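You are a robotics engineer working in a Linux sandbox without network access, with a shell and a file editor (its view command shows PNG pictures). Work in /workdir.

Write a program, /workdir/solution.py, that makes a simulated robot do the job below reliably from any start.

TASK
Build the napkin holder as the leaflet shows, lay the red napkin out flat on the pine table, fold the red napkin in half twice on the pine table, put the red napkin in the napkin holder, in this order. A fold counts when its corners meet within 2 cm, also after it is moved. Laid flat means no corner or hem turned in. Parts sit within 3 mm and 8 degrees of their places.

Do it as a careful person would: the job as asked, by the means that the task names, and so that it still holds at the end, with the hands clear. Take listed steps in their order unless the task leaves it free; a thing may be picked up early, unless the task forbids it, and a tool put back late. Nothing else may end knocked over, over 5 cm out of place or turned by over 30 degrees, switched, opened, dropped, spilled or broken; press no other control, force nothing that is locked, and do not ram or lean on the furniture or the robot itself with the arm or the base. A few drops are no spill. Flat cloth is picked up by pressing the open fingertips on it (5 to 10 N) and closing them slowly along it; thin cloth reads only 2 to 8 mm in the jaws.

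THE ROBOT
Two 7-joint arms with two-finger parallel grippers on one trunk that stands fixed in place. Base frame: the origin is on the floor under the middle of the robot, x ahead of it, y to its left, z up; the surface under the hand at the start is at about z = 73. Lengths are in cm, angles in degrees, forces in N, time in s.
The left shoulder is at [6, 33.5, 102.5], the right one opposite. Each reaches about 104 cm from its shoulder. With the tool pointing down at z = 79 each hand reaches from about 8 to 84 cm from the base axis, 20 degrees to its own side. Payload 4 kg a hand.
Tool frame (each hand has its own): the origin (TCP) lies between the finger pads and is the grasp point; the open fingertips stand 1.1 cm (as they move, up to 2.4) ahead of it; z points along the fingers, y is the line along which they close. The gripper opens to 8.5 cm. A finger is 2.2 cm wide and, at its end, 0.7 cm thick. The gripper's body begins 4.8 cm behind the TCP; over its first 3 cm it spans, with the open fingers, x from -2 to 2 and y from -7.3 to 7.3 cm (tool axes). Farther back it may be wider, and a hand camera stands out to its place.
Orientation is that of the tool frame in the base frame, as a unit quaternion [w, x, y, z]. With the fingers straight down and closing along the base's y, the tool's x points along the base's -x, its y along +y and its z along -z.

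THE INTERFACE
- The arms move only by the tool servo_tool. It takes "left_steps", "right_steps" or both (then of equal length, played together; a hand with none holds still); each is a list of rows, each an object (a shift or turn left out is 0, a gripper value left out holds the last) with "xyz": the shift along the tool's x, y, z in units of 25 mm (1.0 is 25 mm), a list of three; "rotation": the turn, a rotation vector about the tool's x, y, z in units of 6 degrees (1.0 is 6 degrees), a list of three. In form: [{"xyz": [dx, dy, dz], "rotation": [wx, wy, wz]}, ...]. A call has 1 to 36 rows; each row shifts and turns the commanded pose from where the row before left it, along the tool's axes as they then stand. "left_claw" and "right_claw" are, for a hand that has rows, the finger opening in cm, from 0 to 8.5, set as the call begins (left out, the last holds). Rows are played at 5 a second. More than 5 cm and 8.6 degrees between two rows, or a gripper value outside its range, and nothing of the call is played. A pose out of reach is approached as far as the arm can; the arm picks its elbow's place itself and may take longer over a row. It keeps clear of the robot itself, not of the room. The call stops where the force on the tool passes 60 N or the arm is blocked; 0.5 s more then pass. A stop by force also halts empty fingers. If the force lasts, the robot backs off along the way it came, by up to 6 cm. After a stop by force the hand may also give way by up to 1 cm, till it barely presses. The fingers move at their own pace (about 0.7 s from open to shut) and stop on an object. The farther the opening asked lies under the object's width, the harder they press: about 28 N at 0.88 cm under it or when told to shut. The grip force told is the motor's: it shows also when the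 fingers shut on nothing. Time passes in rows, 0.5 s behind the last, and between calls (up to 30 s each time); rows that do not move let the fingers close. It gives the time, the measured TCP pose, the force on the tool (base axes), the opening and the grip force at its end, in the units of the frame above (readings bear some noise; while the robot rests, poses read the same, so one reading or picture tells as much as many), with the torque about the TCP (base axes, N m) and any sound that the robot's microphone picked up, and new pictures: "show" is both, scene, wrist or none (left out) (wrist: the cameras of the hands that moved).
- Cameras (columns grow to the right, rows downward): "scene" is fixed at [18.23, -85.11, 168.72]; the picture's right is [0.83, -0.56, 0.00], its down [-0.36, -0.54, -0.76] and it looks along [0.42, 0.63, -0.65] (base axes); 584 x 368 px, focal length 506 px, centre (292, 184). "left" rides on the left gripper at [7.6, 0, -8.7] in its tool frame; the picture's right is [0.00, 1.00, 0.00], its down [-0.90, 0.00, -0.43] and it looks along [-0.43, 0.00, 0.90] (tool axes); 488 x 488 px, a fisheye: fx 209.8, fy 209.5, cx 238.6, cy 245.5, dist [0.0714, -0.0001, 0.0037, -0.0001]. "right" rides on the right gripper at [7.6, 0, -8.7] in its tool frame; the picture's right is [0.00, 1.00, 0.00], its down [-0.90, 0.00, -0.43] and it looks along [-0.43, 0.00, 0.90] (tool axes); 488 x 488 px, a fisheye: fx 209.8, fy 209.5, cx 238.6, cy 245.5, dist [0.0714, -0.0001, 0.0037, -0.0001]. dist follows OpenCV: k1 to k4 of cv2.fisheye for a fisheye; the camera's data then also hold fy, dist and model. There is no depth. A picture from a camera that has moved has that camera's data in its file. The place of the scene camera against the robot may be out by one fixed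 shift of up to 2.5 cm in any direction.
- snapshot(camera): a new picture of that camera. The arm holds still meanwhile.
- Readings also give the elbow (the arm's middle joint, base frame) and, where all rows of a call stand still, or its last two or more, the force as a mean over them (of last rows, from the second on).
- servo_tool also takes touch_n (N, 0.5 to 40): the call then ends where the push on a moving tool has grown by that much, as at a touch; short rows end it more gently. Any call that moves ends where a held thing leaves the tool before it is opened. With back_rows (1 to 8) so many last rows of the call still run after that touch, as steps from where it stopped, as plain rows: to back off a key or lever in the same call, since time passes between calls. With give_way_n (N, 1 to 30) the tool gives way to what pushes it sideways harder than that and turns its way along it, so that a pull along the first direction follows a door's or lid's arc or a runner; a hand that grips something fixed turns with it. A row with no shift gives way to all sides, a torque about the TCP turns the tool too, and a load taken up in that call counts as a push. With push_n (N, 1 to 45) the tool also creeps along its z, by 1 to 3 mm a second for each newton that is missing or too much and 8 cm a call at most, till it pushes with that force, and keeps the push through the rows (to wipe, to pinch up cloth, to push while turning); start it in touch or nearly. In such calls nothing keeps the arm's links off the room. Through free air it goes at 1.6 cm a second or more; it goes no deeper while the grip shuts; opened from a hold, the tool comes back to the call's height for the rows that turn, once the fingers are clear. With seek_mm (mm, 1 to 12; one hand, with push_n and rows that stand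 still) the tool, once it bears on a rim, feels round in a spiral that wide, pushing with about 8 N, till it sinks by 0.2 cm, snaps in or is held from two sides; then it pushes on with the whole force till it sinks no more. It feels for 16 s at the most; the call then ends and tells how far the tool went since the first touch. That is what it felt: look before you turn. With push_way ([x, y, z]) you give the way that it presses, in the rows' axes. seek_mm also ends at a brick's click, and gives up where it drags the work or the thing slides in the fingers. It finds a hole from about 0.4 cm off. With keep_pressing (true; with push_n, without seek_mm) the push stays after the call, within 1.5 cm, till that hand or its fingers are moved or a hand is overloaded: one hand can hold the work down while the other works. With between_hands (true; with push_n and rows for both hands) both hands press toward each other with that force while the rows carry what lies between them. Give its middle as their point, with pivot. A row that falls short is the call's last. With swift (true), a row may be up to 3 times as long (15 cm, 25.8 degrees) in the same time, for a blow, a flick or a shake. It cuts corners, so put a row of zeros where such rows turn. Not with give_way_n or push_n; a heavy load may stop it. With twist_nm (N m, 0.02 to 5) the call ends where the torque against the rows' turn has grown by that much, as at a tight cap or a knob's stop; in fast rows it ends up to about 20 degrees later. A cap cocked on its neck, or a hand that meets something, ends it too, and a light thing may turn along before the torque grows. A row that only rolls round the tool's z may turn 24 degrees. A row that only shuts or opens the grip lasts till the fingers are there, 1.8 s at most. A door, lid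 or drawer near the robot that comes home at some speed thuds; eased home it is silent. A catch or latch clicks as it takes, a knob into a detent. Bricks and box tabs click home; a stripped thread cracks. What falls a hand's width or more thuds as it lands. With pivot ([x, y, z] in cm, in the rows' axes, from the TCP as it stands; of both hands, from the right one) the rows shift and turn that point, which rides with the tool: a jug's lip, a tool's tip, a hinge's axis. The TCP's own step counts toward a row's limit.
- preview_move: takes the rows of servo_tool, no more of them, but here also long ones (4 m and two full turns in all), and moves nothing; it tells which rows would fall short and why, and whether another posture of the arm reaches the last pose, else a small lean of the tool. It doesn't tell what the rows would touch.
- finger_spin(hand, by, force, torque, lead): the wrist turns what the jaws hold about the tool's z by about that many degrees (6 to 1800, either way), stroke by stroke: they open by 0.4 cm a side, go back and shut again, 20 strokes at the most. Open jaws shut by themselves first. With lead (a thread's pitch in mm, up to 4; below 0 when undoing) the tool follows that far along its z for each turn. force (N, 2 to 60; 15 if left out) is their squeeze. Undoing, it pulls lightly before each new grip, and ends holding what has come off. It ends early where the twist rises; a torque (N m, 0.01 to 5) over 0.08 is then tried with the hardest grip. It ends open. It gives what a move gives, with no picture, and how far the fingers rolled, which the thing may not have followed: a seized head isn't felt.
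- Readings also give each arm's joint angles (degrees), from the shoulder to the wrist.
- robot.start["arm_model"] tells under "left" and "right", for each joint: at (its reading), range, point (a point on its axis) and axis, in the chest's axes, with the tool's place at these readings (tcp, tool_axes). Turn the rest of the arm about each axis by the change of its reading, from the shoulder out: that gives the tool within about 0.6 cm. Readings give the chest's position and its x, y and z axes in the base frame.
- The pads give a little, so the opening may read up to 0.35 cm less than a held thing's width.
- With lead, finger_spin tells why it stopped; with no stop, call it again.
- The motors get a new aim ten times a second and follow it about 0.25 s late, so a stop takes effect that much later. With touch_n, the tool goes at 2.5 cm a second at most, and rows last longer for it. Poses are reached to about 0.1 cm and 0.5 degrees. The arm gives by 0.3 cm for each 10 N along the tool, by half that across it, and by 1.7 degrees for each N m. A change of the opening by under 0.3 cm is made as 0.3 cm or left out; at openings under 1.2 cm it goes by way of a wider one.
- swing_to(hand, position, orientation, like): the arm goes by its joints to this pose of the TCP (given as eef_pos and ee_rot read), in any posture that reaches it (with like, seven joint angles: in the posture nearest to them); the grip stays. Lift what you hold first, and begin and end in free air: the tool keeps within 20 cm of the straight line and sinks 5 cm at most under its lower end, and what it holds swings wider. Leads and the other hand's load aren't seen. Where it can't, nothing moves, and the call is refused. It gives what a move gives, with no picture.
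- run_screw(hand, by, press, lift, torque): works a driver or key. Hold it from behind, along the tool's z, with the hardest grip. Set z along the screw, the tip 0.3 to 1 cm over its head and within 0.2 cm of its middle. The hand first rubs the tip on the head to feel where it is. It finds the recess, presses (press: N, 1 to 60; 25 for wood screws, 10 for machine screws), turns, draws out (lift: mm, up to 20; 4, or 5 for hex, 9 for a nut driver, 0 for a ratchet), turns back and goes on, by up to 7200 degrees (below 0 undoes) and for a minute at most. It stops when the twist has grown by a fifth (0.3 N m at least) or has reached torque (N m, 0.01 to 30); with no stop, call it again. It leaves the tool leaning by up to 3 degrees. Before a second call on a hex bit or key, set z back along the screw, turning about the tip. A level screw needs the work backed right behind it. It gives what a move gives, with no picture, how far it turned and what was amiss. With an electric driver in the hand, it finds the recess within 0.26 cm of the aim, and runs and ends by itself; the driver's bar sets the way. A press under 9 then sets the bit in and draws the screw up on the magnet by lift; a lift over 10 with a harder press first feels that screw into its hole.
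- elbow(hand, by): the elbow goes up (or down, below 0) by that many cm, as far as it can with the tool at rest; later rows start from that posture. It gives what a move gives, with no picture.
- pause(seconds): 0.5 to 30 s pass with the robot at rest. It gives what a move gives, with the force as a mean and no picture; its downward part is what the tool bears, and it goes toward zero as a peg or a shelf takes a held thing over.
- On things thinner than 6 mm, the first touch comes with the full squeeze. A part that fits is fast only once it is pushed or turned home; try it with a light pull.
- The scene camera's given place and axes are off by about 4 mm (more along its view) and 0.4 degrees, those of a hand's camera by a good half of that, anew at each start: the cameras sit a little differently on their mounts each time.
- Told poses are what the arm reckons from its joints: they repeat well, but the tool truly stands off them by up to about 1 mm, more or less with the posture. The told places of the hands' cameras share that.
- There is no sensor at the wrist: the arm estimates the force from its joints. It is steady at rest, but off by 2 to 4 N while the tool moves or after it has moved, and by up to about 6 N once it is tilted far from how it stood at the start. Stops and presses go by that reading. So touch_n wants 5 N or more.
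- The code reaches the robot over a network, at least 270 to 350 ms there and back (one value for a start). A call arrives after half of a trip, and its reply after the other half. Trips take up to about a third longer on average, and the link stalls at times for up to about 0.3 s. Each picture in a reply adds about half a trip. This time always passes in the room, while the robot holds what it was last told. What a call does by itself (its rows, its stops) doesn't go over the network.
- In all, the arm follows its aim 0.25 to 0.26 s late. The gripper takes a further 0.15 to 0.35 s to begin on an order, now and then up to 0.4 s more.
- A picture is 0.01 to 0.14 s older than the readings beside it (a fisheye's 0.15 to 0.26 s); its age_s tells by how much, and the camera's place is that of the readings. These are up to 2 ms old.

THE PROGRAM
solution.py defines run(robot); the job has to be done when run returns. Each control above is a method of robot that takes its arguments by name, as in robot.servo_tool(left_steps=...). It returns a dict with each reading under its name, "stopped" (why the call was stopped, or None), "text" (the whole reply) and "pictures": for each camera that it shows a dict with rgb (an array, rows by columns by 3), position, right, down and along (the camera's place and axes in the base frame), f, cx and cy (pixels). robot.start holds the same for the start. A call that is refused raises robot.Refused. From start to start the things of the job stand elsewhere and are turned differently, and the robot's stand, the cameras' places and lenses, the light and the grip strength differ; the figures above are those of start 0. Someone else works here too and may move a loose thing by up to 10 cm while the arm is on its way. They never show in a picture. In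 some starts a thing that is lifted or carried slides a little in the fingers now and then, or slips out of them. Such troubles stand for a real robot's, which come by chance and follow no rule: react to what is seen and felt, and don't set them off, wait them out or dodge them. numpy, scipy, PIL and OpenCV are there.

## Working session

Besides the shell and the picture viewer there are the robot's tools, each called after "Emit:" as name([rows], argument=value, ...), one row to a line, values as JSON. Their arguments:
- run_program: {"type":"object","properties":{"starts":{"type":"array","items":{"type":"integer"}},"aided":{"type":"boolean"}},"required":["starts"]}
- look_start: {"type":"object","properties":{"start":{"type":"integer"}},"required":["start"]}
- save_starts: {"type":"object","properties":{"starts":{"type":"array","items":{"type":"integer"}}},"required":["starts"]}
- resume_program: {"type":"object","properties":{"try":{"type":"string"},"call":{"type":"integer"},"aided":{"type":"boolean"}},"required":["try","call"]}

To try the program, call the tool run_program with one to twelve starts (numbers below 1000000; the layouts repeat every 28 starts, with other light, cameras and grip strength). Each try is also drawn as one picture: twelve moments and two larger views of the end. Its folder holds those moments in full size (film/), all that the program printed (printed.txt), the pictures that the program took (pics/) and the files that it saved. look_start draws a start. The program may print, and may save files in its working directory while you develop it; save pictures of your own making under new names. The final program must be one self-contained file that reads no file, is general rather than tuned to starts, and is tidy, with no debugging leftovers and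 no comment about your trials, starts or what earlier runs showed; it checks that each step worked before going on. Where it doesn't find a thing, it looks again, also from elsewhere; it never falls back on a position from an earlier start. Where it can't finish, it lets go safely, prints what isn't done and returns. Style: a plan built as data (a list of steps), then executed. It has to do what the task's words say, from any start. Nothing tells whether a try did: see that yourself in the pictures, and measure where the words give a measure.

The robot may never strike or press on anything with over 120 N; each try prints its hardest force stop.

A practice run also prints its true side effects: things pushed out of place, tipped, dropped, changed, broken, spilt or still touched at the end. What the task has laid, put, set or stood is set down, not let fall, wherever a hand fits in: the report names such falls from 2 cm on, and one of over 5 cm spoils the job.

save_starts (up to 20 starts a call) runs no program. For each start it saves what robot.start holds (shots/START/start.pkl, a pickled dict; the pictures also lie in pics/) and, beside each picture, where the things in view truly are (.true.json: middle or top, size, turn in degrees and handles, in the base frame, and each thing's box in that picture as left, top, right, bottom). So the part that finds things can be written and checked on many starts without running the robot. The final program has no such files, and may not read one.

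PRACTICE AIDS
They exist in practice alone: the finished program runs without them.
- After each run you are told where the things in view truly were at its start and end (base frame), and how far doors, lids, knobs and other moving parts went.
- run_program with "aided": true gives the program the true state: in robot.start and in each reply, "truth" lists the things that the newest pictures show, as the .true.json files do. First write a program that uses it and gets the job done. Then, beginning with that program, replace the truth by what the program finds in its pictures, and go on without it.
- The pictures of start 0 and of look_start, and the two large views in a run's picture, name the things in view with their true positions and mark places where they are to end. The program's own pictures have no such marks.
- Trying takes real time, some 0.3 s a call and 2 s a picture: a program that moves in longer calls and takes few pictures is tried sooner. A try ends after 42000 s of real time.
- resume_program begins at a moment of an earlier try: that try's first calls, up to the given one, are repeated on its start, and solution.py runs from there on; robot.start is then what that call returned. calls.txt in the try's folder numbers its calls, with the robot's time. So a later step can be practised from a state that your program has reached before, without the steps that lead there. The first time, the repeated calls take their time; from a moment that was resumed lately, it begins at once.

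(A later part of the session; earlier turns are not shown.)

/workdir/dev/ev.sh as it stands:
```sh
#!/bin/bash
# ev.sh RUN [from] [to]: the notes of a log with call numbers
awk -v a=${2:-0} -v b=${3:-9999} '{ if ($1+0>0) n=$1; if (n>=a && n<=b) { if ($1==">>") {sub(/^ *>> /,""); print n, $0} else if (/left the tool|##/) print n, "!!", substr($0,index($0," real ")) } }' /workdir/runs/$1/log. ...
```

```bash
cd /workdir; cat src/g_build.py
```

```text
# ---------------------------------------------------------------- building the holder

LEAFLET_FOOT = 16.3
TABLE_FRONT = -40.5
CARRY_FOOT = 83.0
PLAIN_MATCH = 0.62
LOOSE_TILT = 4


def sheet(frame, xs, ys, height):
    """Points, a centimetre apart, on a surface given in a holder's axes."""
    x, y = (values.ravel() for values in np.meshgrid(np.arange(xs[0], xs[1] + 1), np.arange(ys[0], ys[1] + 1)))
    return np.c_[x, y, height(x) + 0 * x] @ turn(UP, frame.yaw).T + at(frame.middle, 0)


class Builder:
    """Finds the base and the loose parts with the right hand's camera and sets the parts in their sockets."""
    hand = "right"

    def __init__(self, rig):
        self.rig = rig
        self.holder = self.frame = self.lost_at = None
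        self.loose, self.filled, self.mistaken, self.last_grips = [], [], [], {}

    def goal(self, socket, holder=None):
        shape, holder = FENCE if socket in SLOTS else TREE, holder or self.holder
        yaw = holder.yaw + (90 if socket == "back" else 0)
        return Part(shape, holder.socket(socket) - SOCKET_DEPTH * UP, turn(UP, yaw))

    def seated(self, holder=None):
        return [self.goal(socket, holder) for socket in self.filled]

    def others(self, part=None):
        return [other for other in self.loose if other is not part] + self.seated()

    def on_holder(self, part, margin=0.0):
        return np.abs(self.holder.local(part.middle)).max() < HOLDER_HALF + margin

    def supports(self, part):
        """The levels on which a part may rest where it is."""
        if any(norm((part.foot - self.holder.socket(name))[:2]) < 1.2 for name in (*SLOTS, *HOLES)):
            return HOLDER_TOP - SOCKET_DEPTH, HOLDER_TOP
        return SUPPORTS[2:] if self.on_holder(part, 0.5) else SUPPORTS[:2]

    # ---- looking

    def refit(self, views, holder, held=(), **options):
        """The base's refined place and how well it fits, leaving out what parts hide of it."""
        parts = [*self.loose, *self.seated(holder), *held]
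        return fit_holder([hide(view, parts) if parts else view for view in views], holder, self.filled, **options)

    def find_holder(self, hand=hand):
        """Finds the base; the first time with each hand, opposite views of it also correct that camera's mount."""
        calibrate, side = not self.rig.mounts[hand].any(), 1 if hand == "left" else -1
        for spot in ((63, 12 * side - 4), (63, -8 * side - 4), (50, 26 * side - 4), (75, -10), (45, -5)):
            first = self.rig.look_down(hand, at(spot, 107))
            holder, share = self.refit([first], search_holder(first, spot, 26, self.filled))
            if share < 0.35:
                continue
            out = bearing(hand, holder.middle)
            stands = ((0, 5, 90), (-2, -4, -90)) if calibrate else ((-10, 4, 0),)
            views = [self.rig.look_down(hand, holder.point(x, y * side, 100), out + yaw * side) for x, y, yaw in stands]
            holder, share = self.refit([first, *views], holder, calibrate=calibrate)
            dbg('find holder', round(share, 2), np.round(first.mount, 2), np.round(holder.middle, 2))
            if share > 0.45:
                self.rig.mounts[hand] = first.mount
                self.holder, self.frame = holder, self.frame or holder
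                return
        raise Trouble("the holder's base isn't to be seen")

    def aim(self, socket, grip, spin):
        """Looks past the held part at its socket. Refines the base's place and gives the grip as seen, or None."""
        goal = self.goal(socket).spun(spin)
        p, R = grip.tool(goal)
        way = [(self.rig.place(self.hand) + 1.2 * UP, R)]
        way += [(p - 3.2 * toward(split_attitude(R)[0]) + 2 * UP, R)] if goal.shape is TREE else []
        self.rig.follow({self.hand: way}, step=1.2)
        view = self.rig.view(self.hand)
        held = grip.part(goal.shape, *view.tool)
        holder, share = self.refit([view], self.holder, [held], judged=[socket] if goal.shape is TREE else EDGE_NAMES)
        dbg('holder', np.round(np.r_[holder.middle - self.holder.middle, holder.yaw - self.holder.yaw], 2), round(share, 2))
        if share < 0.45:
            return None
        if goal.shape is TREE:
            seen = fit_part([view], held, (), [np.r_[held.axes[:, 0], 0, 0, 0]], (4.0, 2.0, 1.0))
            held = seen if seen.match > 0.3 and norm(seen.foot - held.foot) < 0.7 else held
        self.holder = holder
        return Grip.of(held, *view.tool, grip.width)

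    def table_only(self, view):
        pixels = np.stack(np.indices(view.clear.shape)[::-1], -1)
        spots = self.frame.local(view.on_level(pixels, TABLE_Z))
        view.clear[(spots[..., 0] > LEAFLET_FOOT) & (np.abs(spots[..., 1] + 9) < 24) | (spots[..., 0] < TABLE_FRONT)] = 0
        return view

    def survey(self, shape):
        """Looks for all loose parts, from other and other places till one of this shape is plainly among them."""
        grid = Grid(self.frame.point(-10, -18), 40, 0.4)
        spots = self.frame.local(grid.points(0))
        allowed = (spots[..., 0] > TABLE_FRONT) & (spots[..., 0] < LEAFLET_FOOT + 1)
        rounds = [((6, -20), (-4, -34), (-16, -16)), ((-12, -6), (4, 4), (-18, 10)),
                  ((-26, -22), (-26, -42), (-8, -50)), ((8, -34), (8, -48), (-6, -26))]
        if self.lost_at is not None:
            rounds.insert(0, self.frame.local(self.lost_at) + ((2, -8), (-12, -4), (-3, 8)))
        self.lost_at, best = None, (0.0, [])
        for places in rounds:
            views = [self.rig.look_down(self.hand, self.frame.point(*place, 102), claw=WIDE) for place in places]
            self.loose = []
            holder, share = self.refit(views, search_holder(views[0], self.holder.middle, 12, self.filled))
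            self.holder = holder if share > 0.5 else self.holder
            views = [self.table_only(view) for view in views]
            for kind, sockets in ((TREE, HOLES), (FENCE, SLOTS)):
                wanted = len(set(sockets) - set(self.filled))
                parts = find_parts(views, kind, grid, allowed, self.others()) if wanted else []
                self.loose += [part for part in parts
                               if all(norm(part.middle - spot) > 2 for spot in self.mistaken)][:wanted]
            dbg('survey', *[cmp(part, SPY.truth) for part in self.loose] if SPY.truth else [round(part.match, 2) for part in self.loose])
            match = max((part.match for part in self.loose if part.shape is shape), default=0.0)
            best = max(best, (match, self.loose), key=lambda found: found[0])
            if match > PLAIN_MATCH:
                break
        self.loose = best[1]
        if not self.loose:
            raise Trouble(f"no loose {shape.name} is to be seen")

    def two_views(self, p, R):
        """Pictures from beside and from behind a tool pose, where the hand then stays."""
        behind = p - 8 * R[:, 2] - 2 * R[:, 0]
        behind[2] = max(behind[2], 85.5)
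        beside = min((behind + 9 * side * R[:, 1] for side in (-1, 1)), key=lambda q: stretch(self.hand, q, R))
        views = []
        for spot in (at(beside, behind[2]), behind):
            self.rig.travel(self.hand, spot, R, height=86.0, claw=WIDE)
            views.append(self.table_only(self.rig.view(self.hand)))
        return views

    def stands_in(self, views, socket):
        """Whether the pictures show a part upright in the socket."""
        goal = self.goal(socket)
        others = [other for other in self.others() if norm(other.foot - goal.foot) > 1]
        level = fit_part(views, goal, others, LEVEL_WAYS, (2.0, 1.0))
        free = fit_part(views, level, others, blurs=(2.0, 1.0))
        dbg('stands', socket, np.round(level.foot - goal.foot, 2), round(level.match, 2), round(free.tilt), round(free.match, 2))
        tipped = free.tilt > 9 and free.match > level.match + goal.shape.doubt
        return norm(level.foot - goal.foot) < 0.7 and level.match > (0.3 if goal.shape is FENCE else 0.6) and not tipped

    # ---- choosing how to hold a part

    def obstacles(self, part=None):
        """Points on the other parts, the base, the board under it and the leaflet behind it."""
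        return np.concatenate([other.points(other.shape.corners) for other in self.others(part)] + [
            sheet(self.holder, (-13, 13), (-13, 13), lambda x: HOLDER_TOP),
            sheet(self.frame, (-15, 15), (-31, 14), lambda x: SUPPORTS[1]),
            sheet(self.frame, (17, 35), (-31, 13), lambda x: TABLE_Z + 1.37 * (x - LEAFLET_FOOT))])

    def best_pick(self, part, grip, opening, obstacles, spins=(0,), most_tilt=0, hand=hand):
        """The easiest of the ways to have the hand on a part with this grip, or None if none is in reach."""
        obstacles = obstacles[np.linalg.norm(obstacles - part.middle, axis=1) < 25]
        picks = []
        for spin in spins:
            for tilt in sorted(range(-most_tilt, most_tilt + 1), key=abs):
                pick = Pick(part, grip, opening, spin, tilt)
                p, R = pick.tool(part)
                if reachable(hand, p + 2 * UP, R):
                    room = min(gripper_gaps((obstacles - p - lift * UP) @ R, gripper_boxes(opening)).min(initial=9)
                               for lift in (0, 1.5, 3))
                    roll = abs(wrap(split_attitude(R)[0] - bearing(hand, p)))
                    pick.cost = abs(tilt) / 2 + roll / 90 + 30 * max(0.15 - room, 0) - min(room, 1.5)
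                    picks.append(pick)
                    break
        return cheapest(picks)

    def plan_fit(self, parts, socket):
        """How to take one of these upright parts, and how the hand then stands at the socket."""
        goal, plans = self.goal(socket), []
        spins, may_tilt = ((0, 180), 1) if goal.shape is FENCE else (range(0, 360, 15), 0)
        for lean in (0, 10, 20, 30, 40):
            grip = upright_grip(goal.shape, lean)
            end = self.best_pick(goal, grip, grip.width + 1.2, self.obstacles(), spins, 12 * may_tilt)
            for part, more in itertools.product(parts if end else (), (2.4, 1.4)):
                pick = self.best_pick(part, grip, grip.width + more, self.obstacles(part), spins, 24 * may_tilt)
                if pick:
                    plans.append((pick.cost + 2 * end.cost + (lean / 20) ** 2 / 2 - more / 2, pick, end))
        if not plans:
            raise Trouble(f"no {goal.shape.name} can be brought to the {socket} socket")
        return min(plans, key=lambda plan: plan[0])[1:]

    # ---- handling

    def take(self, pick):
        """Looks closely, grips the part and lifts it. Gives the grip, or None if the part isn't in the hand."""
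        rig, hand, expected = self.rig, self.hand, pick.part
        views = self.two_views(*pick.tool(expected))
        part = like(settle(views, expected, self.others(expected), self.supports(expected)), expected)
        dbg('close', cmp(part, SPY.truth) if SPY.truth else part.match)
        self.loose.remove(expected)
        if part.match < 0.55:
            self.mistaken.append(expected.middle)
            self.loose = []
            return None
        if norm(part.middle - expected.middle) > 1.5 or norm(rotation_vector(part.axes @ expected.axes.T)) > 20:
            self.loose.append(part)
            return None
        p, R = pick.tool(part)
        rig.move(hand, drawn_in(hand, p + 3.6 * UP, R), R, claw=pick.opening, step=1.5)
        rig.follow({hand: [(p + 2 * UP, R), (p, R)]}, step=0.6, touch_n=8)
        if norm(rig.place(hand) - p) < 0.4:
            rig.stay([hand], 5, claw=0)
        if pick.grip.holds(rig.opening(hand)):
            here, now = rig.pose(hand)
            grip = Grip(pick.grip.point + (here - p) @ now * (1, 0, 1) @ pick.grip.axes.T, pick.grip.axes,
                        rig.opening(hand))
            rig.follow({hand: [(here + 2 * UP, now), (drawn_in(hand, here + 6 * UP, now), now)]}, step=2)
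            if grip.holds(rig.opening(hand)):
                return grip
        self.lose(hand, pick.opening)
        return None

    def lose(self, hand, opening):
        """Opens a hand that has lost its part, and has the parts looked for from there."""
        self.loose, self.lost_at = [], self.rig.place(hand)
        self.let_go(hand, opening)

    def let_go(self, hand, opening):
        self.rig.stay([hand], 4, claw=min(opening, WIDE))
        p, R = self.rig.pose(hand)
        clear = p - 2.5 * R[:, 2] + UP
        self.rig.follow({hand: [(drawn_in(hand, clear, R), R), (drawn_in(hand, clear + 4 * UP, R), R)]}, step=2)

    def bring_down(self, hand, grip, p, R, high=True):
        """Carries the held part to a pose till it bears on something; tells whether it is still held."""
        if high:
            self.rig.travel(hand, p + 4.5 * UP, R, height=p[2] + CARRY_FOOT - HOLDER_TOP)
        else:
            self.rig.travel(hand, p + 1.5 * UP, R, height=p[2] + 1.5)
        if grip.holds(self.rig.opening(hand)):
            self.rig.follow({hand: [(p + 0.9 * UP, R), (p + 0.45 * UP, R), (p + 0.1 * UP, R)]}, step=0.6, touch_n=8)
        return grip.holds(self.rig.opening(hand))

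    def level(self, grip, socket, spin, high):
        """Undoes any slide in the fingers: on the base beside its socket, a fence is pressed flat, a tree gripped anew."""
        rig, hand, goal = self.rig, self.hand, self.goal(socket)
        inward = unit(self.holder.point(0, 0, goal.foot[2]) - goal.foot) * (6.0 if goal.shape is FENCE else 3.6)
        p, R = grip.tool(goal.spun(spin).moved(inward + SOCKET_DEPTH * UP))
        if not self.bring_down(hand, grip, p, R, high):
            return None
        if goal.shape is TREE:
            rig.stay([hand], 3, claw=grip.width + 1.2)
            rig.move(hand, p, R, step=0.4)
            rig.stay([hand], 4, claw=0)
            return grip if grip.holds(rig.opening(hand)) else None
        rig.stay([hand], 4, push_n=12, push_way=downward(R))
        rise = rig.place(hand)[2] - p[2]
        dbg('level rise', round(rise, 2))
        if not grip.holds(rig.opening(hand)):
            return None
        return Grip(grip.point + UP * np.clip(rise, -0.6, 1.2), grip.axes, grip.width)

    def insert(self, grip, socket, end):
        """Sets the held part into its socket and lets go; tells whether it went all the way down."""
        rig, hand, high = self.rig, self.hand, True
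        for offset in (0.0, 0.0, -0.3, 0.3):
            width, grip = grip.width, self.level(grip, socket, end.spin, high)
            if grip is None:
                self.lose(hand, width + 1.2)
                return False
            seen = self.aim(socket, grip, end.spin)
            if high := seen is None:
                self.find_holder()
                continue
            goal = self.goal(socket).spun(end.spin)
            goal = goal.moved(offset * goal.axes[:, 0])
            way = min((edge_first(goal, seen, side, min(abs(end.tilt), LOOSE_TILT)) for side in (-1, 1)),
                      key=lambda way: stretch(hand, *way[0]))
            # Where the arm is too short to right the part, the part draws the base nearer.
            drawn = drawn_in(hand, *way[-1]) - way[-1][0]
            way = [(drawn_in(hand, p, R), R) for p, R in way]
            rig.follow({hand: [(way[0][0] + 0.7 * UP, way[0][1]), way[0]]}, step=1.5)
            stopped = rig.follow({hand: way[1:]}, step=0.4, swivel=4, touch_n=15)
            if not stopped:
                self.holder = Holder(self.holder.middle + drawn[:2], self.holder.yaw)
                rig.stay([hand], 3, push_n=8, push_way=downward(way[-1][1]))
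            dbg('inserted', 'drawn', round(norm(drawn), 1), np.round(rig.place(hand) - way[-1][0], 2), stopped)
            home = not stopped and abs(rig.place(hand)[2] - way[-1][0][2]) < 0.25
            if home or not grip.holds(rig.opening(hand)):
                (self.let_go if home else self.lose)(hand, width + 1.2)
                return home
            rig.shift(hand, 1.5 * UP, step=0.5)
        self.set_down(hand, grip, end.part.shape)
        return False

    def set_down(self, hand, grip, shape, poses=None):
        """Puts the held part on the base's free middle, upright unless other poses are given."""
        spots = [self.holder.point(x, y) for x, y in ((0, 0), (-4, 4), (-4, -4), (-8, 0))]
        poses = poses or [Part(shape, spot, np.eye(3)) for spot in spots]
        spins = range(0, 360, 15) if poses[0].tilt < 45 else (0,)
        pick = cheapest(self.best_pick(pose, grip, grip.width + 1.5, self.obstacles(), spins, hand=hand) for pose in poses)
        if pick is None:
            raise Trouble(f"there is no place in reach to set the {shape.name} down")
        p, R = pick.tool(pick.part)
        if self.bring_down(hand, grip, p, R):
            self.rig.stay([hand], 4, push_n=8, push_way=downward(R))
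            self.loose.append(replace(pick.part.spun(pick.spin), match=1.0))
            self.let_go(hand, grip.width + 2.5)
        else:
            self.lose(hand, grip.width + 2.5)

    def draw_nearer(self, part):
        """Sets the shut fingertips on a lying part that can't be gripped where it is, and draws it toward the arm."""
        rig, hand, out = self.rig, self.hand, bearing(self.hand, part.middle)
        spot = part.points((0, 0, 1.8)) if part.shape is FENCE else part.points((0, 0, 2.2)) + 2.2 * toward(out)
        poses = [(touching(spot, R, 0.0, spot[2]), R) for R in (attitude(out, lean, out) for lean in range(0, 50, 5))]
        poses = [(p, R) for p, R in poses if reachable(hand, p + 2 * UP, R)]
        if not poses:
            raise Trouble(f"a lying {part.shape.name} is out of reach")
        p, R = poses[0]
        pressing = {"push_n": 5.0, "push_way": downward(R)} if part.shape is FENCE else {}
        rig.travel(hand, p + 4 * UP, R, claw=0.0)
        rig.move(hand, p, R, step=0.4, touch_n=6)
        rig.shift(hand, -7 * toward(out), step=0.5, **pressing or {"touch_n": 8})
        self.lose(hand, 0.0)

    def stand_tree(self, part):
        """Takes a lying tree from its tip's side and stands it up, or first lays it so that this can be done."""
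        def pick_of(tree, lean, facing=0):
            return self.best_pick(tree, lying_tree_grip(tree, lean, facing), 5.6, self.obstacles(part))

        pick = cheapest(pick_of(part, lean) for lean in (0, -20, -35) if part.tilt + lean < 72)
        directly = pick is not None and pick.cost < 3
        if not directly:
            pick = cheapest(pick_of(part, lean, facing) for lean in (-15, 0, 15, 30) for facing in (0, 180))
        if pick is None:
            self.draw_nearer(part)
            return
        dbg('stand tree', directly, pick.cost)
        grip = self.take(pick)
        if grip is not None:
            laid = [resting(TREE, 104, yaw, self.holder.point(-5, 0), HOLDER_TOP) for yaw in range(0, 360, 15)]
            laid = [like(tree, part.moved(0, UP * heading(tree.axes[:, 2]) - UP * heading(part.axes[:, 2])))
                    for tree in laid if (again := pick_of(tree, -35)) and again.cost < 1]
            self.set_down(self.hand, grip, TREE, None if directly else laid)

    def stand_fence(self, part):
        """Lifts a lying fence by its edges and hands it to the other hand, which stands it up."""
        rig, giver, taker = self.rig, self.hand, OTHER[self.hand]
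        picks = []
        for end, facing, lean, opening in itertools.product((1, -1), (1, -1), (0, 10, -10, 20, -20), (6.0, 5.2)):
            pick = self.best_pick(part, lying_fence_grip(part, end, facing, lean), opening, self.obstacles(part))
            if pick and self.meeting(pick.grip):
                pick.cost += abs(lean) / 10 + self.meeting(pick.grip)[0] - opening / 2
                picks.append(pick)
        if not picks:
            self.draw_nearer(part)
            return
        grip = self.take(cheapest(picks))
        if grip is None:
            return
        _, fence, second = self.meeting(grip) or self.meeting(cheapest(picks).grip)
        p, R = second.tool(fence)
        rig.travel(giver, *grip.tool(fence), height=90)
        fence = grip.part(FENCE, *rig.pose(giver))
        p, R = second.tool(fence)
        rig.travel(taker, p - 8 * R[:, 2], R, height=96, claw=3.0)
        stopped = rig.move(taker, p, R, step=0.6, touch_n=8)
        if not stopped and grip.holds(rig.opening(giver)):
            rig.stay([taker], 5, claw=0)
        if second.holds(rig.opening(taker)):
            rig.stay([giver], 4, claw=6.5)
            here, now = rig.pose(giver)
            rig.follow({giver: [(here - 8 * now[:, 2], now), PARK[giver]]})
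            self.set_down(taker, second, FENCE)
            rig.park(taker)
            return
        self.let_go(taker, 3.0)
        rig.park(taker)
        self.set_down(giver, grip, FENCE, [resting(FENCE, tilt, yaw, self.holder.middle, HOLDER_TOP)
                                           for tilt in (97 * np.sign(-grip.axes[1, 2]),) for yaw in range(0, 360, 15)])

    def meeting(self, grip):
        """The cost and the fence's pose at which the hands can best meet on it, and the second hand's grip."""
        first = upright_grip(FENCE, 30, along=-1.6)
        spin = turn(UP, 0 if grip.point[0] > 0 else 180)
        second = Grip(spin @ first.point, spin @ first.axes, first.width)
        meetings = []
        for yaw, roll in itertools.product(range(0, 360, 20), (-75, -60, -45, 45, 60, 75)):
            fence = Part(FENCE, self.holder.point(-6, 0, 88) * (1, 0.5, 1), turn(UP, yaw) @ turn((1, 0, 0), roll))
            tools = {self.hand: grip.tool(fence), OTHER[self.hand]: second.tool(fence)}
            apart = wrist_of(*tools["left"])[1] - wrist_of(*tools["right"])[1]
            if apart > 20 and all(reachable(hand, p, R, 68) and R[2, 2] < -0.2 and R[2, 0] > -0.4
                                  for hand, (p, R) in tools.items()):
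                rolls = [abs(wrap(split_attitude(R)[0] - bearing(hand, p))) for hand, (p, R) in tools.items()]
                meetings.append((max(rolls) / 60 - apart / 20, fence, second))
        return min(meetings, key=lambda meeting: meeting[0], default=None)

    def fill(self, socket):
        """Sets a part in the socket, looking for the parts anew whenever something goes amiss."""
        shape = self.goal(socket).shape
        for _ in range(12):
            if socket in self.filled:
                break
            self.rig.unwind(self.hand, 50)
            if not any(part.shape is shape for part in self.loose):
                self.survey(shape)
            parts = [part for part in self.loose if part.shape is shape]
            parts = [part for part in parts if part.match > PLAIN_MATCH] or parts
            nearest = sorted(filter(self.on_holder, parts), key=lambda part: norm(part.middle - self.goal(socket).middle))
            parts = nearest[:1] or parts
            upright = [part for part in parts if part.tilt < 45]
            if not upright:
                (self.stand_fence if shape is FENCE else self.stand_tree)(parts[0])
                continue
            pick, end = self.plan_fit(upright, socket)
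            dbg(socket, 'lean', round(norm(split_attitude(pick.grip.axes)[1])), round(pick.opening, 1), pick.spin, pick.tilt, end.spin, end.tilt)
            grip = self.take(pick)
            if grip is None:
                continue
            if self.insert(grip, socket, end):
                self.last_grips[socket] = grip, end.spin
                self.inspect(socket)
        return socket in self.filled

    def inspect(self, socket, again=True):
        """Looks closely at a socket and notes whether its part stands in it."""
        grip, spin = self.last_grips[socket]
        views = self.two_views(*grip.tool(self.goal(socket).spun(spin)))
        self.filled = [other for other in self.filled if other != socket]
        holder, share = self.refit(views, self.holder, [self.goal(socket)])
        dbg('inspect', round(share, 2))
        if share < 0.3 and again:
            self.find_holder()
            return self.inspect(socket, again=False)
        self.holder = holder
        if self.stands_in(views, socket):
            self.filled, self.mistaken = self.filled + [socket], []
        else:
            self.loose, self.lost_at = [], self.holder.socket(socket)

    def begin(self):
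        """Finds the bare base with either hand's camera."""
        for hand in HANDS:
            self.rig.park(OTHER[hand])
            self.find_holder(hand)
        return True

    def is_complete(self):
        """Looks whether all parts still stand in their sockets."""
        self.rig.park(OTHER[self.hand])
        self.find_holder()
        views = [self.rig.look_down(self.hand, self.holder.point(-6, y, 96), claw=WIDE) for y in (5, -5)]
        for socket in [socket for socket in self.filled if not self.stands_in(views, socket)]:
            self.inspect(socket)
        self.rig.park(self.hand)
        return len(self.filled) == len(SLOTS) + len(HOLES)


def cheapest(picks):
    return min(filter(None, picks), key=lambda pick: pick.cost, default=None)
```

```bash
cd /workdir; W=150 bash dev/ev.sh 069_start1086 | head -70; cat runs/069_start1086/printed.txt | cut -c1-100
```

```text
1 STEP find the holder's base
10 find holder 0.88 [-0.05 -0.22  0.29 -0.27  0.33 -0.21] [ 72.27 -11.57]
17 find holder 0.93 [-0.16  0.27 -0.02  0.02  0.18 -0.02] [ 71.99 -11.61]
17 STEP set a fence in the back slot
23 survey [-0.0, 0.1, 0.0] y0 t0/0 m0.87 [-0.1, 0.0, 0.0] y0 t0/0 m0.80 [0.0, 0.1, 0.0] y0 t0/0 m0.75 [-0.1, -0.1, 0.0] y0 t97/97 m0.85 [0.0, 0.1, 0.0
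23 back lean 30 3.1 0 0 0 -8
27 close [0.3, 1.5, -0.7] y1 t102/0 m0.67
27 back lean 40 3.1 180 0 0 -7
31 close [-0.0, 0.2, 0.5] y1 t3/0 m0.76
38 level rise 0.33
40 holder [ 0.    0.   -0.06] 0.95
43 inserted drawn 0.8 [ 0.03  0.02 -0.02] None
49 inspect 0.82
49 stands back [0.33 0.14 0.  ] 0.53 5 0.53
49 STEP set a fence in the left slot
53 close [-0.2, -0.3, 0.4] y2 t88/97 m0.84
64 survey [-0.0, 0.1, 0.0] y0 t0/0 m0.86 [-0.1, -0.0, 0.0] y0 t0/0 m0.81 [-0.1, -0.1, 0.0] y1 t97/97 m0.82 [0.0, 0.5, 0.0] y-2 t0/0 m0.62
64 left lean 10 3.1 0 0 0 0
68 close [0.7, 1.7, -1.5] y-0 t97/0 m0.64
72 close [-0.1, -0.1, 0.0] y0 t97/97 m0.83
88 left lean 10 3.1 180 0 0 0
92 close [-0.1, -0.1, 0.4] y-0 t4/0 m0.68
99 level rise 0.36
101 holder [0.04 0.04 0.11] 0.96
104 inserted drawn 0.0 [-0.    0.08  0.  ] None
110 inspect 0.93
110 stands left [0.03 0.24 0.  ] 0.72 4 0.77
110 STEP set a fence in the right slot
114 close [0.1, 0.2, 0.0] y-0 t0/0 m0.69
114 right lean 10 3.1 0 0 0 0
118 close [0.6, 1.6, -1.5] y-1 t97/0 m0.65
122 close [0.1, 0.2, 0.0] y0 t0/0 m0.68
122 right lean 10 3.1 0 0 0 0
126 close [0.6, 1.6, -1.5] y-2 t97/0 m0.65
130 close [0.0, 0.2, 0.0] y0 t0/0 m0.68
130 right lean 10 3.1 0 0 0 0
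134 close [0.6, 1.6, -1.5] y-2 t97/0 m0.65
138 close [0.1, 0.8, 2.0] y2 t26/0 m0.71
138 right lean 10 3.1 0 0 0 0
142 close [0.1, 0.1, 0.0] y-0 t0/0 m0.74
142 right lean 10 3.1 0 0 0 0
146 close [0.7, 1.6, -1.5] y-1 t97/0 m0.65
150 close [0.1, 0.3, 0.0] y1 t0/0 m0.67
150 right lean 10 3.1 0 0 0 0
154 close [0.8, 1.6, -1.5] y0 t97/0 m0.65
158 close [0.2, 0.8, 1.9] y3 t25/0 m0.70
158 STEP set a fence in the right slot
158 right lean 10 3.1 0 0 0 0
162 close [0.1, 0.1, 0.0] y-0 t0/0 m0.76
162 right lean 10 3.1 0 0 0 0
166 close [0.8, 1.6, -1.5] y-1 t97/0 m0.66
170 close [0.0, 0.2, 0.0] y-0 t0/0 m0.69
170 right lean 10 3.1 0 0 0 0
174 close [0.9, 1.5, -0.5] y1 t107/0 m0.68
178 close [-0.0, 0.1, 0.0] y1 t0/0 m0.74
178 right lean 10 3.1 0 0 0 0
182 close [0.7, 1.6, -1.5] y-1 t97/0 m0.65
186 close [0.1, 0.8, 1.9] y2 t26/0 m0.71
186 right lean 10 3.1 0 0 0 0
190 close [0.0, 0.1, 0.0] y-1 t0/0 m0.74
190 right lean 10 3.1 0 0 0 0
194 close [0.8, 1.6, -1.5] y-0 t97/0 m0.65
198 close [0.0, 0.3, 0.0] y1 t0/0 m0.67
198 right lean 10 3.1 0 0 0 0
202 close [0.5, 1.6, -1.5] y-1 t97/0 m0.65
206 close [0.2, 0.8, 1.9] y2 t27/0 m0.70
Not done: set a fence in the right slot; set a tree in the back left hole; set a tree in the back ri
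SEATED 2 0-1 -5.0 6.9 -0.4 | 3-2 
```

```bash
cd /workdir && wc -l src/*.py && cat src/e_parts.py
```

```text
   152 src/a_base.py
   166 src/b_rig.py
   138 src/c_view.py
   107 src/d_holder.py
   214 src/e_parts.py
    90 src/f_grips.py
   459 src/g_build.py
   241 src/h_napkin.py
   338 src/i_cloth.py
   200 src/j_fold.py
    52 src/k_plan.py
  2157 total


# ---------------------------------------------------------------- finding fences and trees

SUPPORTS = (TABLE_Z, 74.2, HOLDER_TOP)
LEVEL_WAYS = np.eye(6)[[0, 1, 5]]


def frustum(*levels):
    return np.array([at(radius * toward(angle), z) for z, radius in levels for angle in range(0, 360, 20)])


@dataclass(eq=False)
class Shape:
    """A part as convex pieces (corners, whether it has the part's colour), z up from the middle of its foot."""
    name: str
    colour: str
    pieces: list
    rests: list
    doubt: float

    @cached_property
    def corners(self):
        return np.concatenate([corners for corners, _ in self.pieces])

    @cached_property
    def body(self):
        """Points spread through the coloured pieces."""
        random = np.random.default_rng(0)
        return np.concatenate([random.dirichlet(np.full(len(corners), 0.4), 80 // len(self.pieces)) @ corners
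                               for corners, coloured in self.pieces if coloured])


FENCE = Shape("fence", "white",
              [(block((x, x + 2.5), (-0.7, 0.7), (0, 1)), True) for x in (-5, -2.5, 0, 2.5)]
              + [(block((x, x + 4.5), (-0.2, 0.2), (2.6, 3.15)), True) for x in (-4.5, 0)]
              + [(np.r_[block((x - 0.43, x + 0.43), (-0.35, 0.35), (1, 3.65)), block([x], (-0.35, 0.35), [4.2])], True)
                 for x in np.arange(-4.5, 5, 1.5)],
              rests=[(0, range(0, 180, 10)), (97, range(0, 360, 15))], doubt=0.025)
TREE = Shape("tree", "green",
             [(frustum((0, 1.2), (2.2, 1.2)), False), (frustum((2.2, 1.6), (3.5, 0.98)), True),
              (frustum((3.5, 1.27), (4.7, 0.66)), True), (frustum((4.7, 0.93), (5.8, 0.32)), True),
              (frustum((5.8, 0.32), (6.4, 0.02)), False)],
             rests=[(0, [0]), (104, range(0, 360, 30))], doubt=0.08)


@dataclass(eq=False)
class Part:
    shape: Shape
    foot: np.ndarray
    axes: np.ndarray
    match: float = 0.0

    def points(self, local):
        return np.asarray(local) @ self.axes.T + self.foot

    @property
    def middle(self):
        return self.points(self.shape.body.mean(0))

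    @property
    def bottom(self):
        return self.points(self.shape.corners)[:, 2].min()

    @property
    def tilt(self):
        return float(np.degrees(np.arccos(np.clip(self.axes[2, 2], -1, 1))))

    def spun(self, angle):
        """The same part with its own axes turned about its z."""
        return Part(self.shape, self.foot, self.axes @ turn(UP, angle), self.match)

    def moved(self, shift, spin=np.zeros(3)):
        """The part shifted, and turned about its middle by a rotation vector."""
        R = rotation(spin)
        return Part(self.shape, self.middle + shift + R @ (self.foot - self.middle), R @ self.axes)


def resting(shape, tilt, yaw, middle, support):
    part = Part(shape, np.zeros(3), turn(UP, yaw) @ turn((1, 0, 0), tilt))
    return part.moved(at(np.asarray(middle)[:2] - part.middle[:2], support - part.bottom))


def silhouette(view, part, corner, size):
    """The part's coloured area as the camera would see it, in a window of the picture."""
    canvas = np.zeros(size[::-1] * 3, np.uint8)
    corners = part.points(part.shape.corners)
    pixels = np.rint(((view.project(corners) - corner) * 3 + 1) * 16).astype(np.int32)
    ends = np.cumsum([len(piece) for piece, _ in part.shape.pieces])
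    pieces = zip(np.split(pixels, ends), np.split(corners, ends), part.shape.pieces)
    for outline, _, (_, coloured) in sorted(pieces, key=lambda piece: -norm(piece[1].mean(0) - view.origin)):
        cv2.fillConvexPoly(canvas, cv2.convexHull(outline), 255 * coloured, shift=4)
    return cv2.resize(canvas, size, interpolation=cv2.INTER_AREA).astype(np.float32) / 255


def hide(view, parts):
    """A copy of the view that isn't trusted where these parts show."""
    size, view = np.array(view.clear.shape[::-1]), copy.copy(view)
    for part in parts:
        view.clear = view.clear * (cv2.dilate(silhouette(view, part, np.zeros(2), size), disc(4)) < 0.5)
    return view


class Window:
    """The piece of a picture round a part, without what other parts explain."""

    def __init__(self, view, part, others):
        pixels = view.project(part.points(part.shape.corners))
        limit = np.array(view.rgb.shape[1::-1])
        self.view, self.corner = view, np.clip(pixels.min(0) - 14, 0, limit - 4).astype(int)
        self.size = np.clip(pixels.max(0) + 14, self.corner + 4, limit).astype(int) - self.corner
        crop = np.s_[self.corner[1]:self.corner[1] + self.size[1], self.corner[0]:self.corner[0] + self.size[0]]
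        self.seen, self.weight = getattr(view, part.shape.colour)[crop], view.clear[crop].copy()
        for other in others:
            if norm(other.middle - part.middle) < 15:
                self.weight *= 1 - cv2.dilate(self.draw(other), disc(1))

    def draw(self, part):
        return silhouette(self.view, part, self.corner, self.size)

    def misses(self, part, blur):
        return cv2.GaussianBlur((self.draw(part) - self.seen) * self.weight, (0, 0), blur).ravel()

    def overlap(self, part):
        """The area that drawing and picture share, and that either covers, close round the part."""
        drawn = self.draw(part)
        near = cv2.dilate(drawn, disc(5)) * self.weight
        return np.array([np.sum(np.minimum(drawn, self.seen) * near), np.sum(np.maximum(drawn, self.seen) * near)])


def fit_part(views, part, others=(), ways=np.eye(6), blurs=(4.0, 2.0, 1.0)):
    """Shifts and turns a part, along `ways` only, till its outline matches the pictures."""
    nudges = np.asarray(ways) * (0.1, 0.1, 0.1, 2, 2, 2)
    for blur in blurs:
        windows = [Window(view, part, others) for view in views]

        def misses(candidate):
            return np.concatenate([window.misses(candidate, blur) for window in windows])

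        for _ in range(5):
            now = misses(part)
            slopes = np.array([misses(part.moved(nudge[:3], nudge[3:])) - now for nudge in nudges])
            step = np.linalg.solve(slopes @ slopes.T + np.eye(len(nudges)) * 0.2 / blur, -slopes @ now)
            trials = [part.moved(*np.split(step @ nudges * scale, 2)) for scale in (1.0, 2.0)]
            costs = [np.sum(misses(trial) ** 2) for trial in trials]
            if min(costs) > 0.998 * np.sum(now ** 2):
                break
            part = trials[int(np.argmin(costs))]
    shared, covered = np.transpose([Window(view, part, others).overlap(part) for view in views])
    seen_twice = min(1.0, 0.6 + 2.5 * np.sort(np.r_[0, shared])[-2] / (shared.max() + 1))
    return Part(part.shape, part.foot, part.axes, float(seen_twice * shared.sum() / (covered.sum() + 30)))


def guesses(views, shape, grid, allowed):
    """Resting poses at which the part's colour fills its body in all pictures, best first."""
    levels, rim = np.arange(TABLE_Z + 0.3, 82.0, 0.6), 24
    volume = []
    for z in levels:
        points = grid.points(z)
        seen, clear = ([view.sample(getattr(view, key), points) for view in views] for key in (shape.colour, "clear"))
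        least = np.min(np.where(np.array(clear) > 0.5, seen, 1.0), 0) * np.minimum(np.sum(clear, 0) / 2, 1)
        volume.append(np.pad(least.astype(np.float32), rim))

    def mean_at(points):
        cells = np.rint(np.c_[(points[:, 2] - levels[0]) / 0.6, points[:, :2] / grid.cell + rim]).astype(int)
        return sum(volume[k][i:i + grid.shape[0], j:j + grid.shape[1]] for k, i, j in cells) / len(cells)

    found = []
    for tilt, yaws in shape.rests:
        scores, poses = [], list(itertools.product(yaws, SUPPORTS))
        for yaw, support in poses:
            body = resting(shape, tilt, 0, (0, 0), support).points(shape.body)
            half = np.abs(body[:, :2]).max(0) + 1.1
            ring = [at(half * toward(a)[:2] / np.abs(toward(a)).max(), body[:, 2].mean()) for a in range(0, 360, 12)]
            scores.append(mean_at(body @ turn(UP, yaw).T) - 0.8 * mean_at(ring @ turn(UP, yaw).T))
        best, which = np.max(scores, 0) * allowed, np.argmax(scores, 0)
        for cell in np.argwhere((best == ndimage.maximum_filter(best, 7)) & (best > 0.12)):
            yaw, support = poses[which[tuple(cell)]]
            found.append((best[tuple(cell)], resting(shape, tilt, yaw, grid.xy(cell), support)))
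    return [part for _, part in sorted(found, key=lambda item: -item[0])]


def settle(views, part, others=(), supports=SUPPORTS):
    """The best fit near a part's pose: at rest on a level surface, unless a free pose matches clearly better."""
    shape = part.shape

    def level_fit(tilt, yaw, support):
        return fit_part(views, resting(shape, tilt, yaw, part.middle, support), others, LEVEL_WAYS)

    lying = shape.rests[1][0]
    yaw = heading(part.axes[:, 2]) + 90 if part.tilt > 45 else heading(part.axes[:, 0])
    fits = [level_fit(lying if part.tilt > 45 else 0, yaw, support) for support in supports]
    if max(fit.match for fit in fits) < 0.8:
        turns = (0, 180) if shape is FENCE else (0, 120, 240)
        poses = [(0, yaw)] + [(lying, yaw + more) for more in turns]
        fits += [level_fit(*pose, support) for pose in poses for support in supports]
    level = max(fits, key=lambda fit: fit.match)
    free = fit_part(views, level, others, blurs=(2.0, 1.0))
    tipped = abs(free.tilt - level.tilt) > 3 and TABLE_Z - 0.6 < free.bottom < HOLDER_TOP + 0.6
    return free if tipped and free.match > level.match + shape.doubt else level


def find_parts(views, shape, grid, allowed, known=()):
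    """The parts of that shape which the pictures show within the allowed cells, the clearest first."""
    starts = guesses(views, shape, grid, allowed)[:14]
    fits = [fit_part(views, start, known, LEVEL_WAYS, (2.5, 1.2)) for start in starts]
    parts = []
    for fit in sorted(fits, key=lambda fit: -fit.match):
        others = [*parts, *known]
        if fit.match > 0.35 and all(norm(fit.middle - other.middle) > 1.6 for other in others):
            fit = settle(views, fit, others)
            if fit.match > 0.5:
                parts.append(fit)
    return sorted(parts, key=lambda part: -part.match)
```

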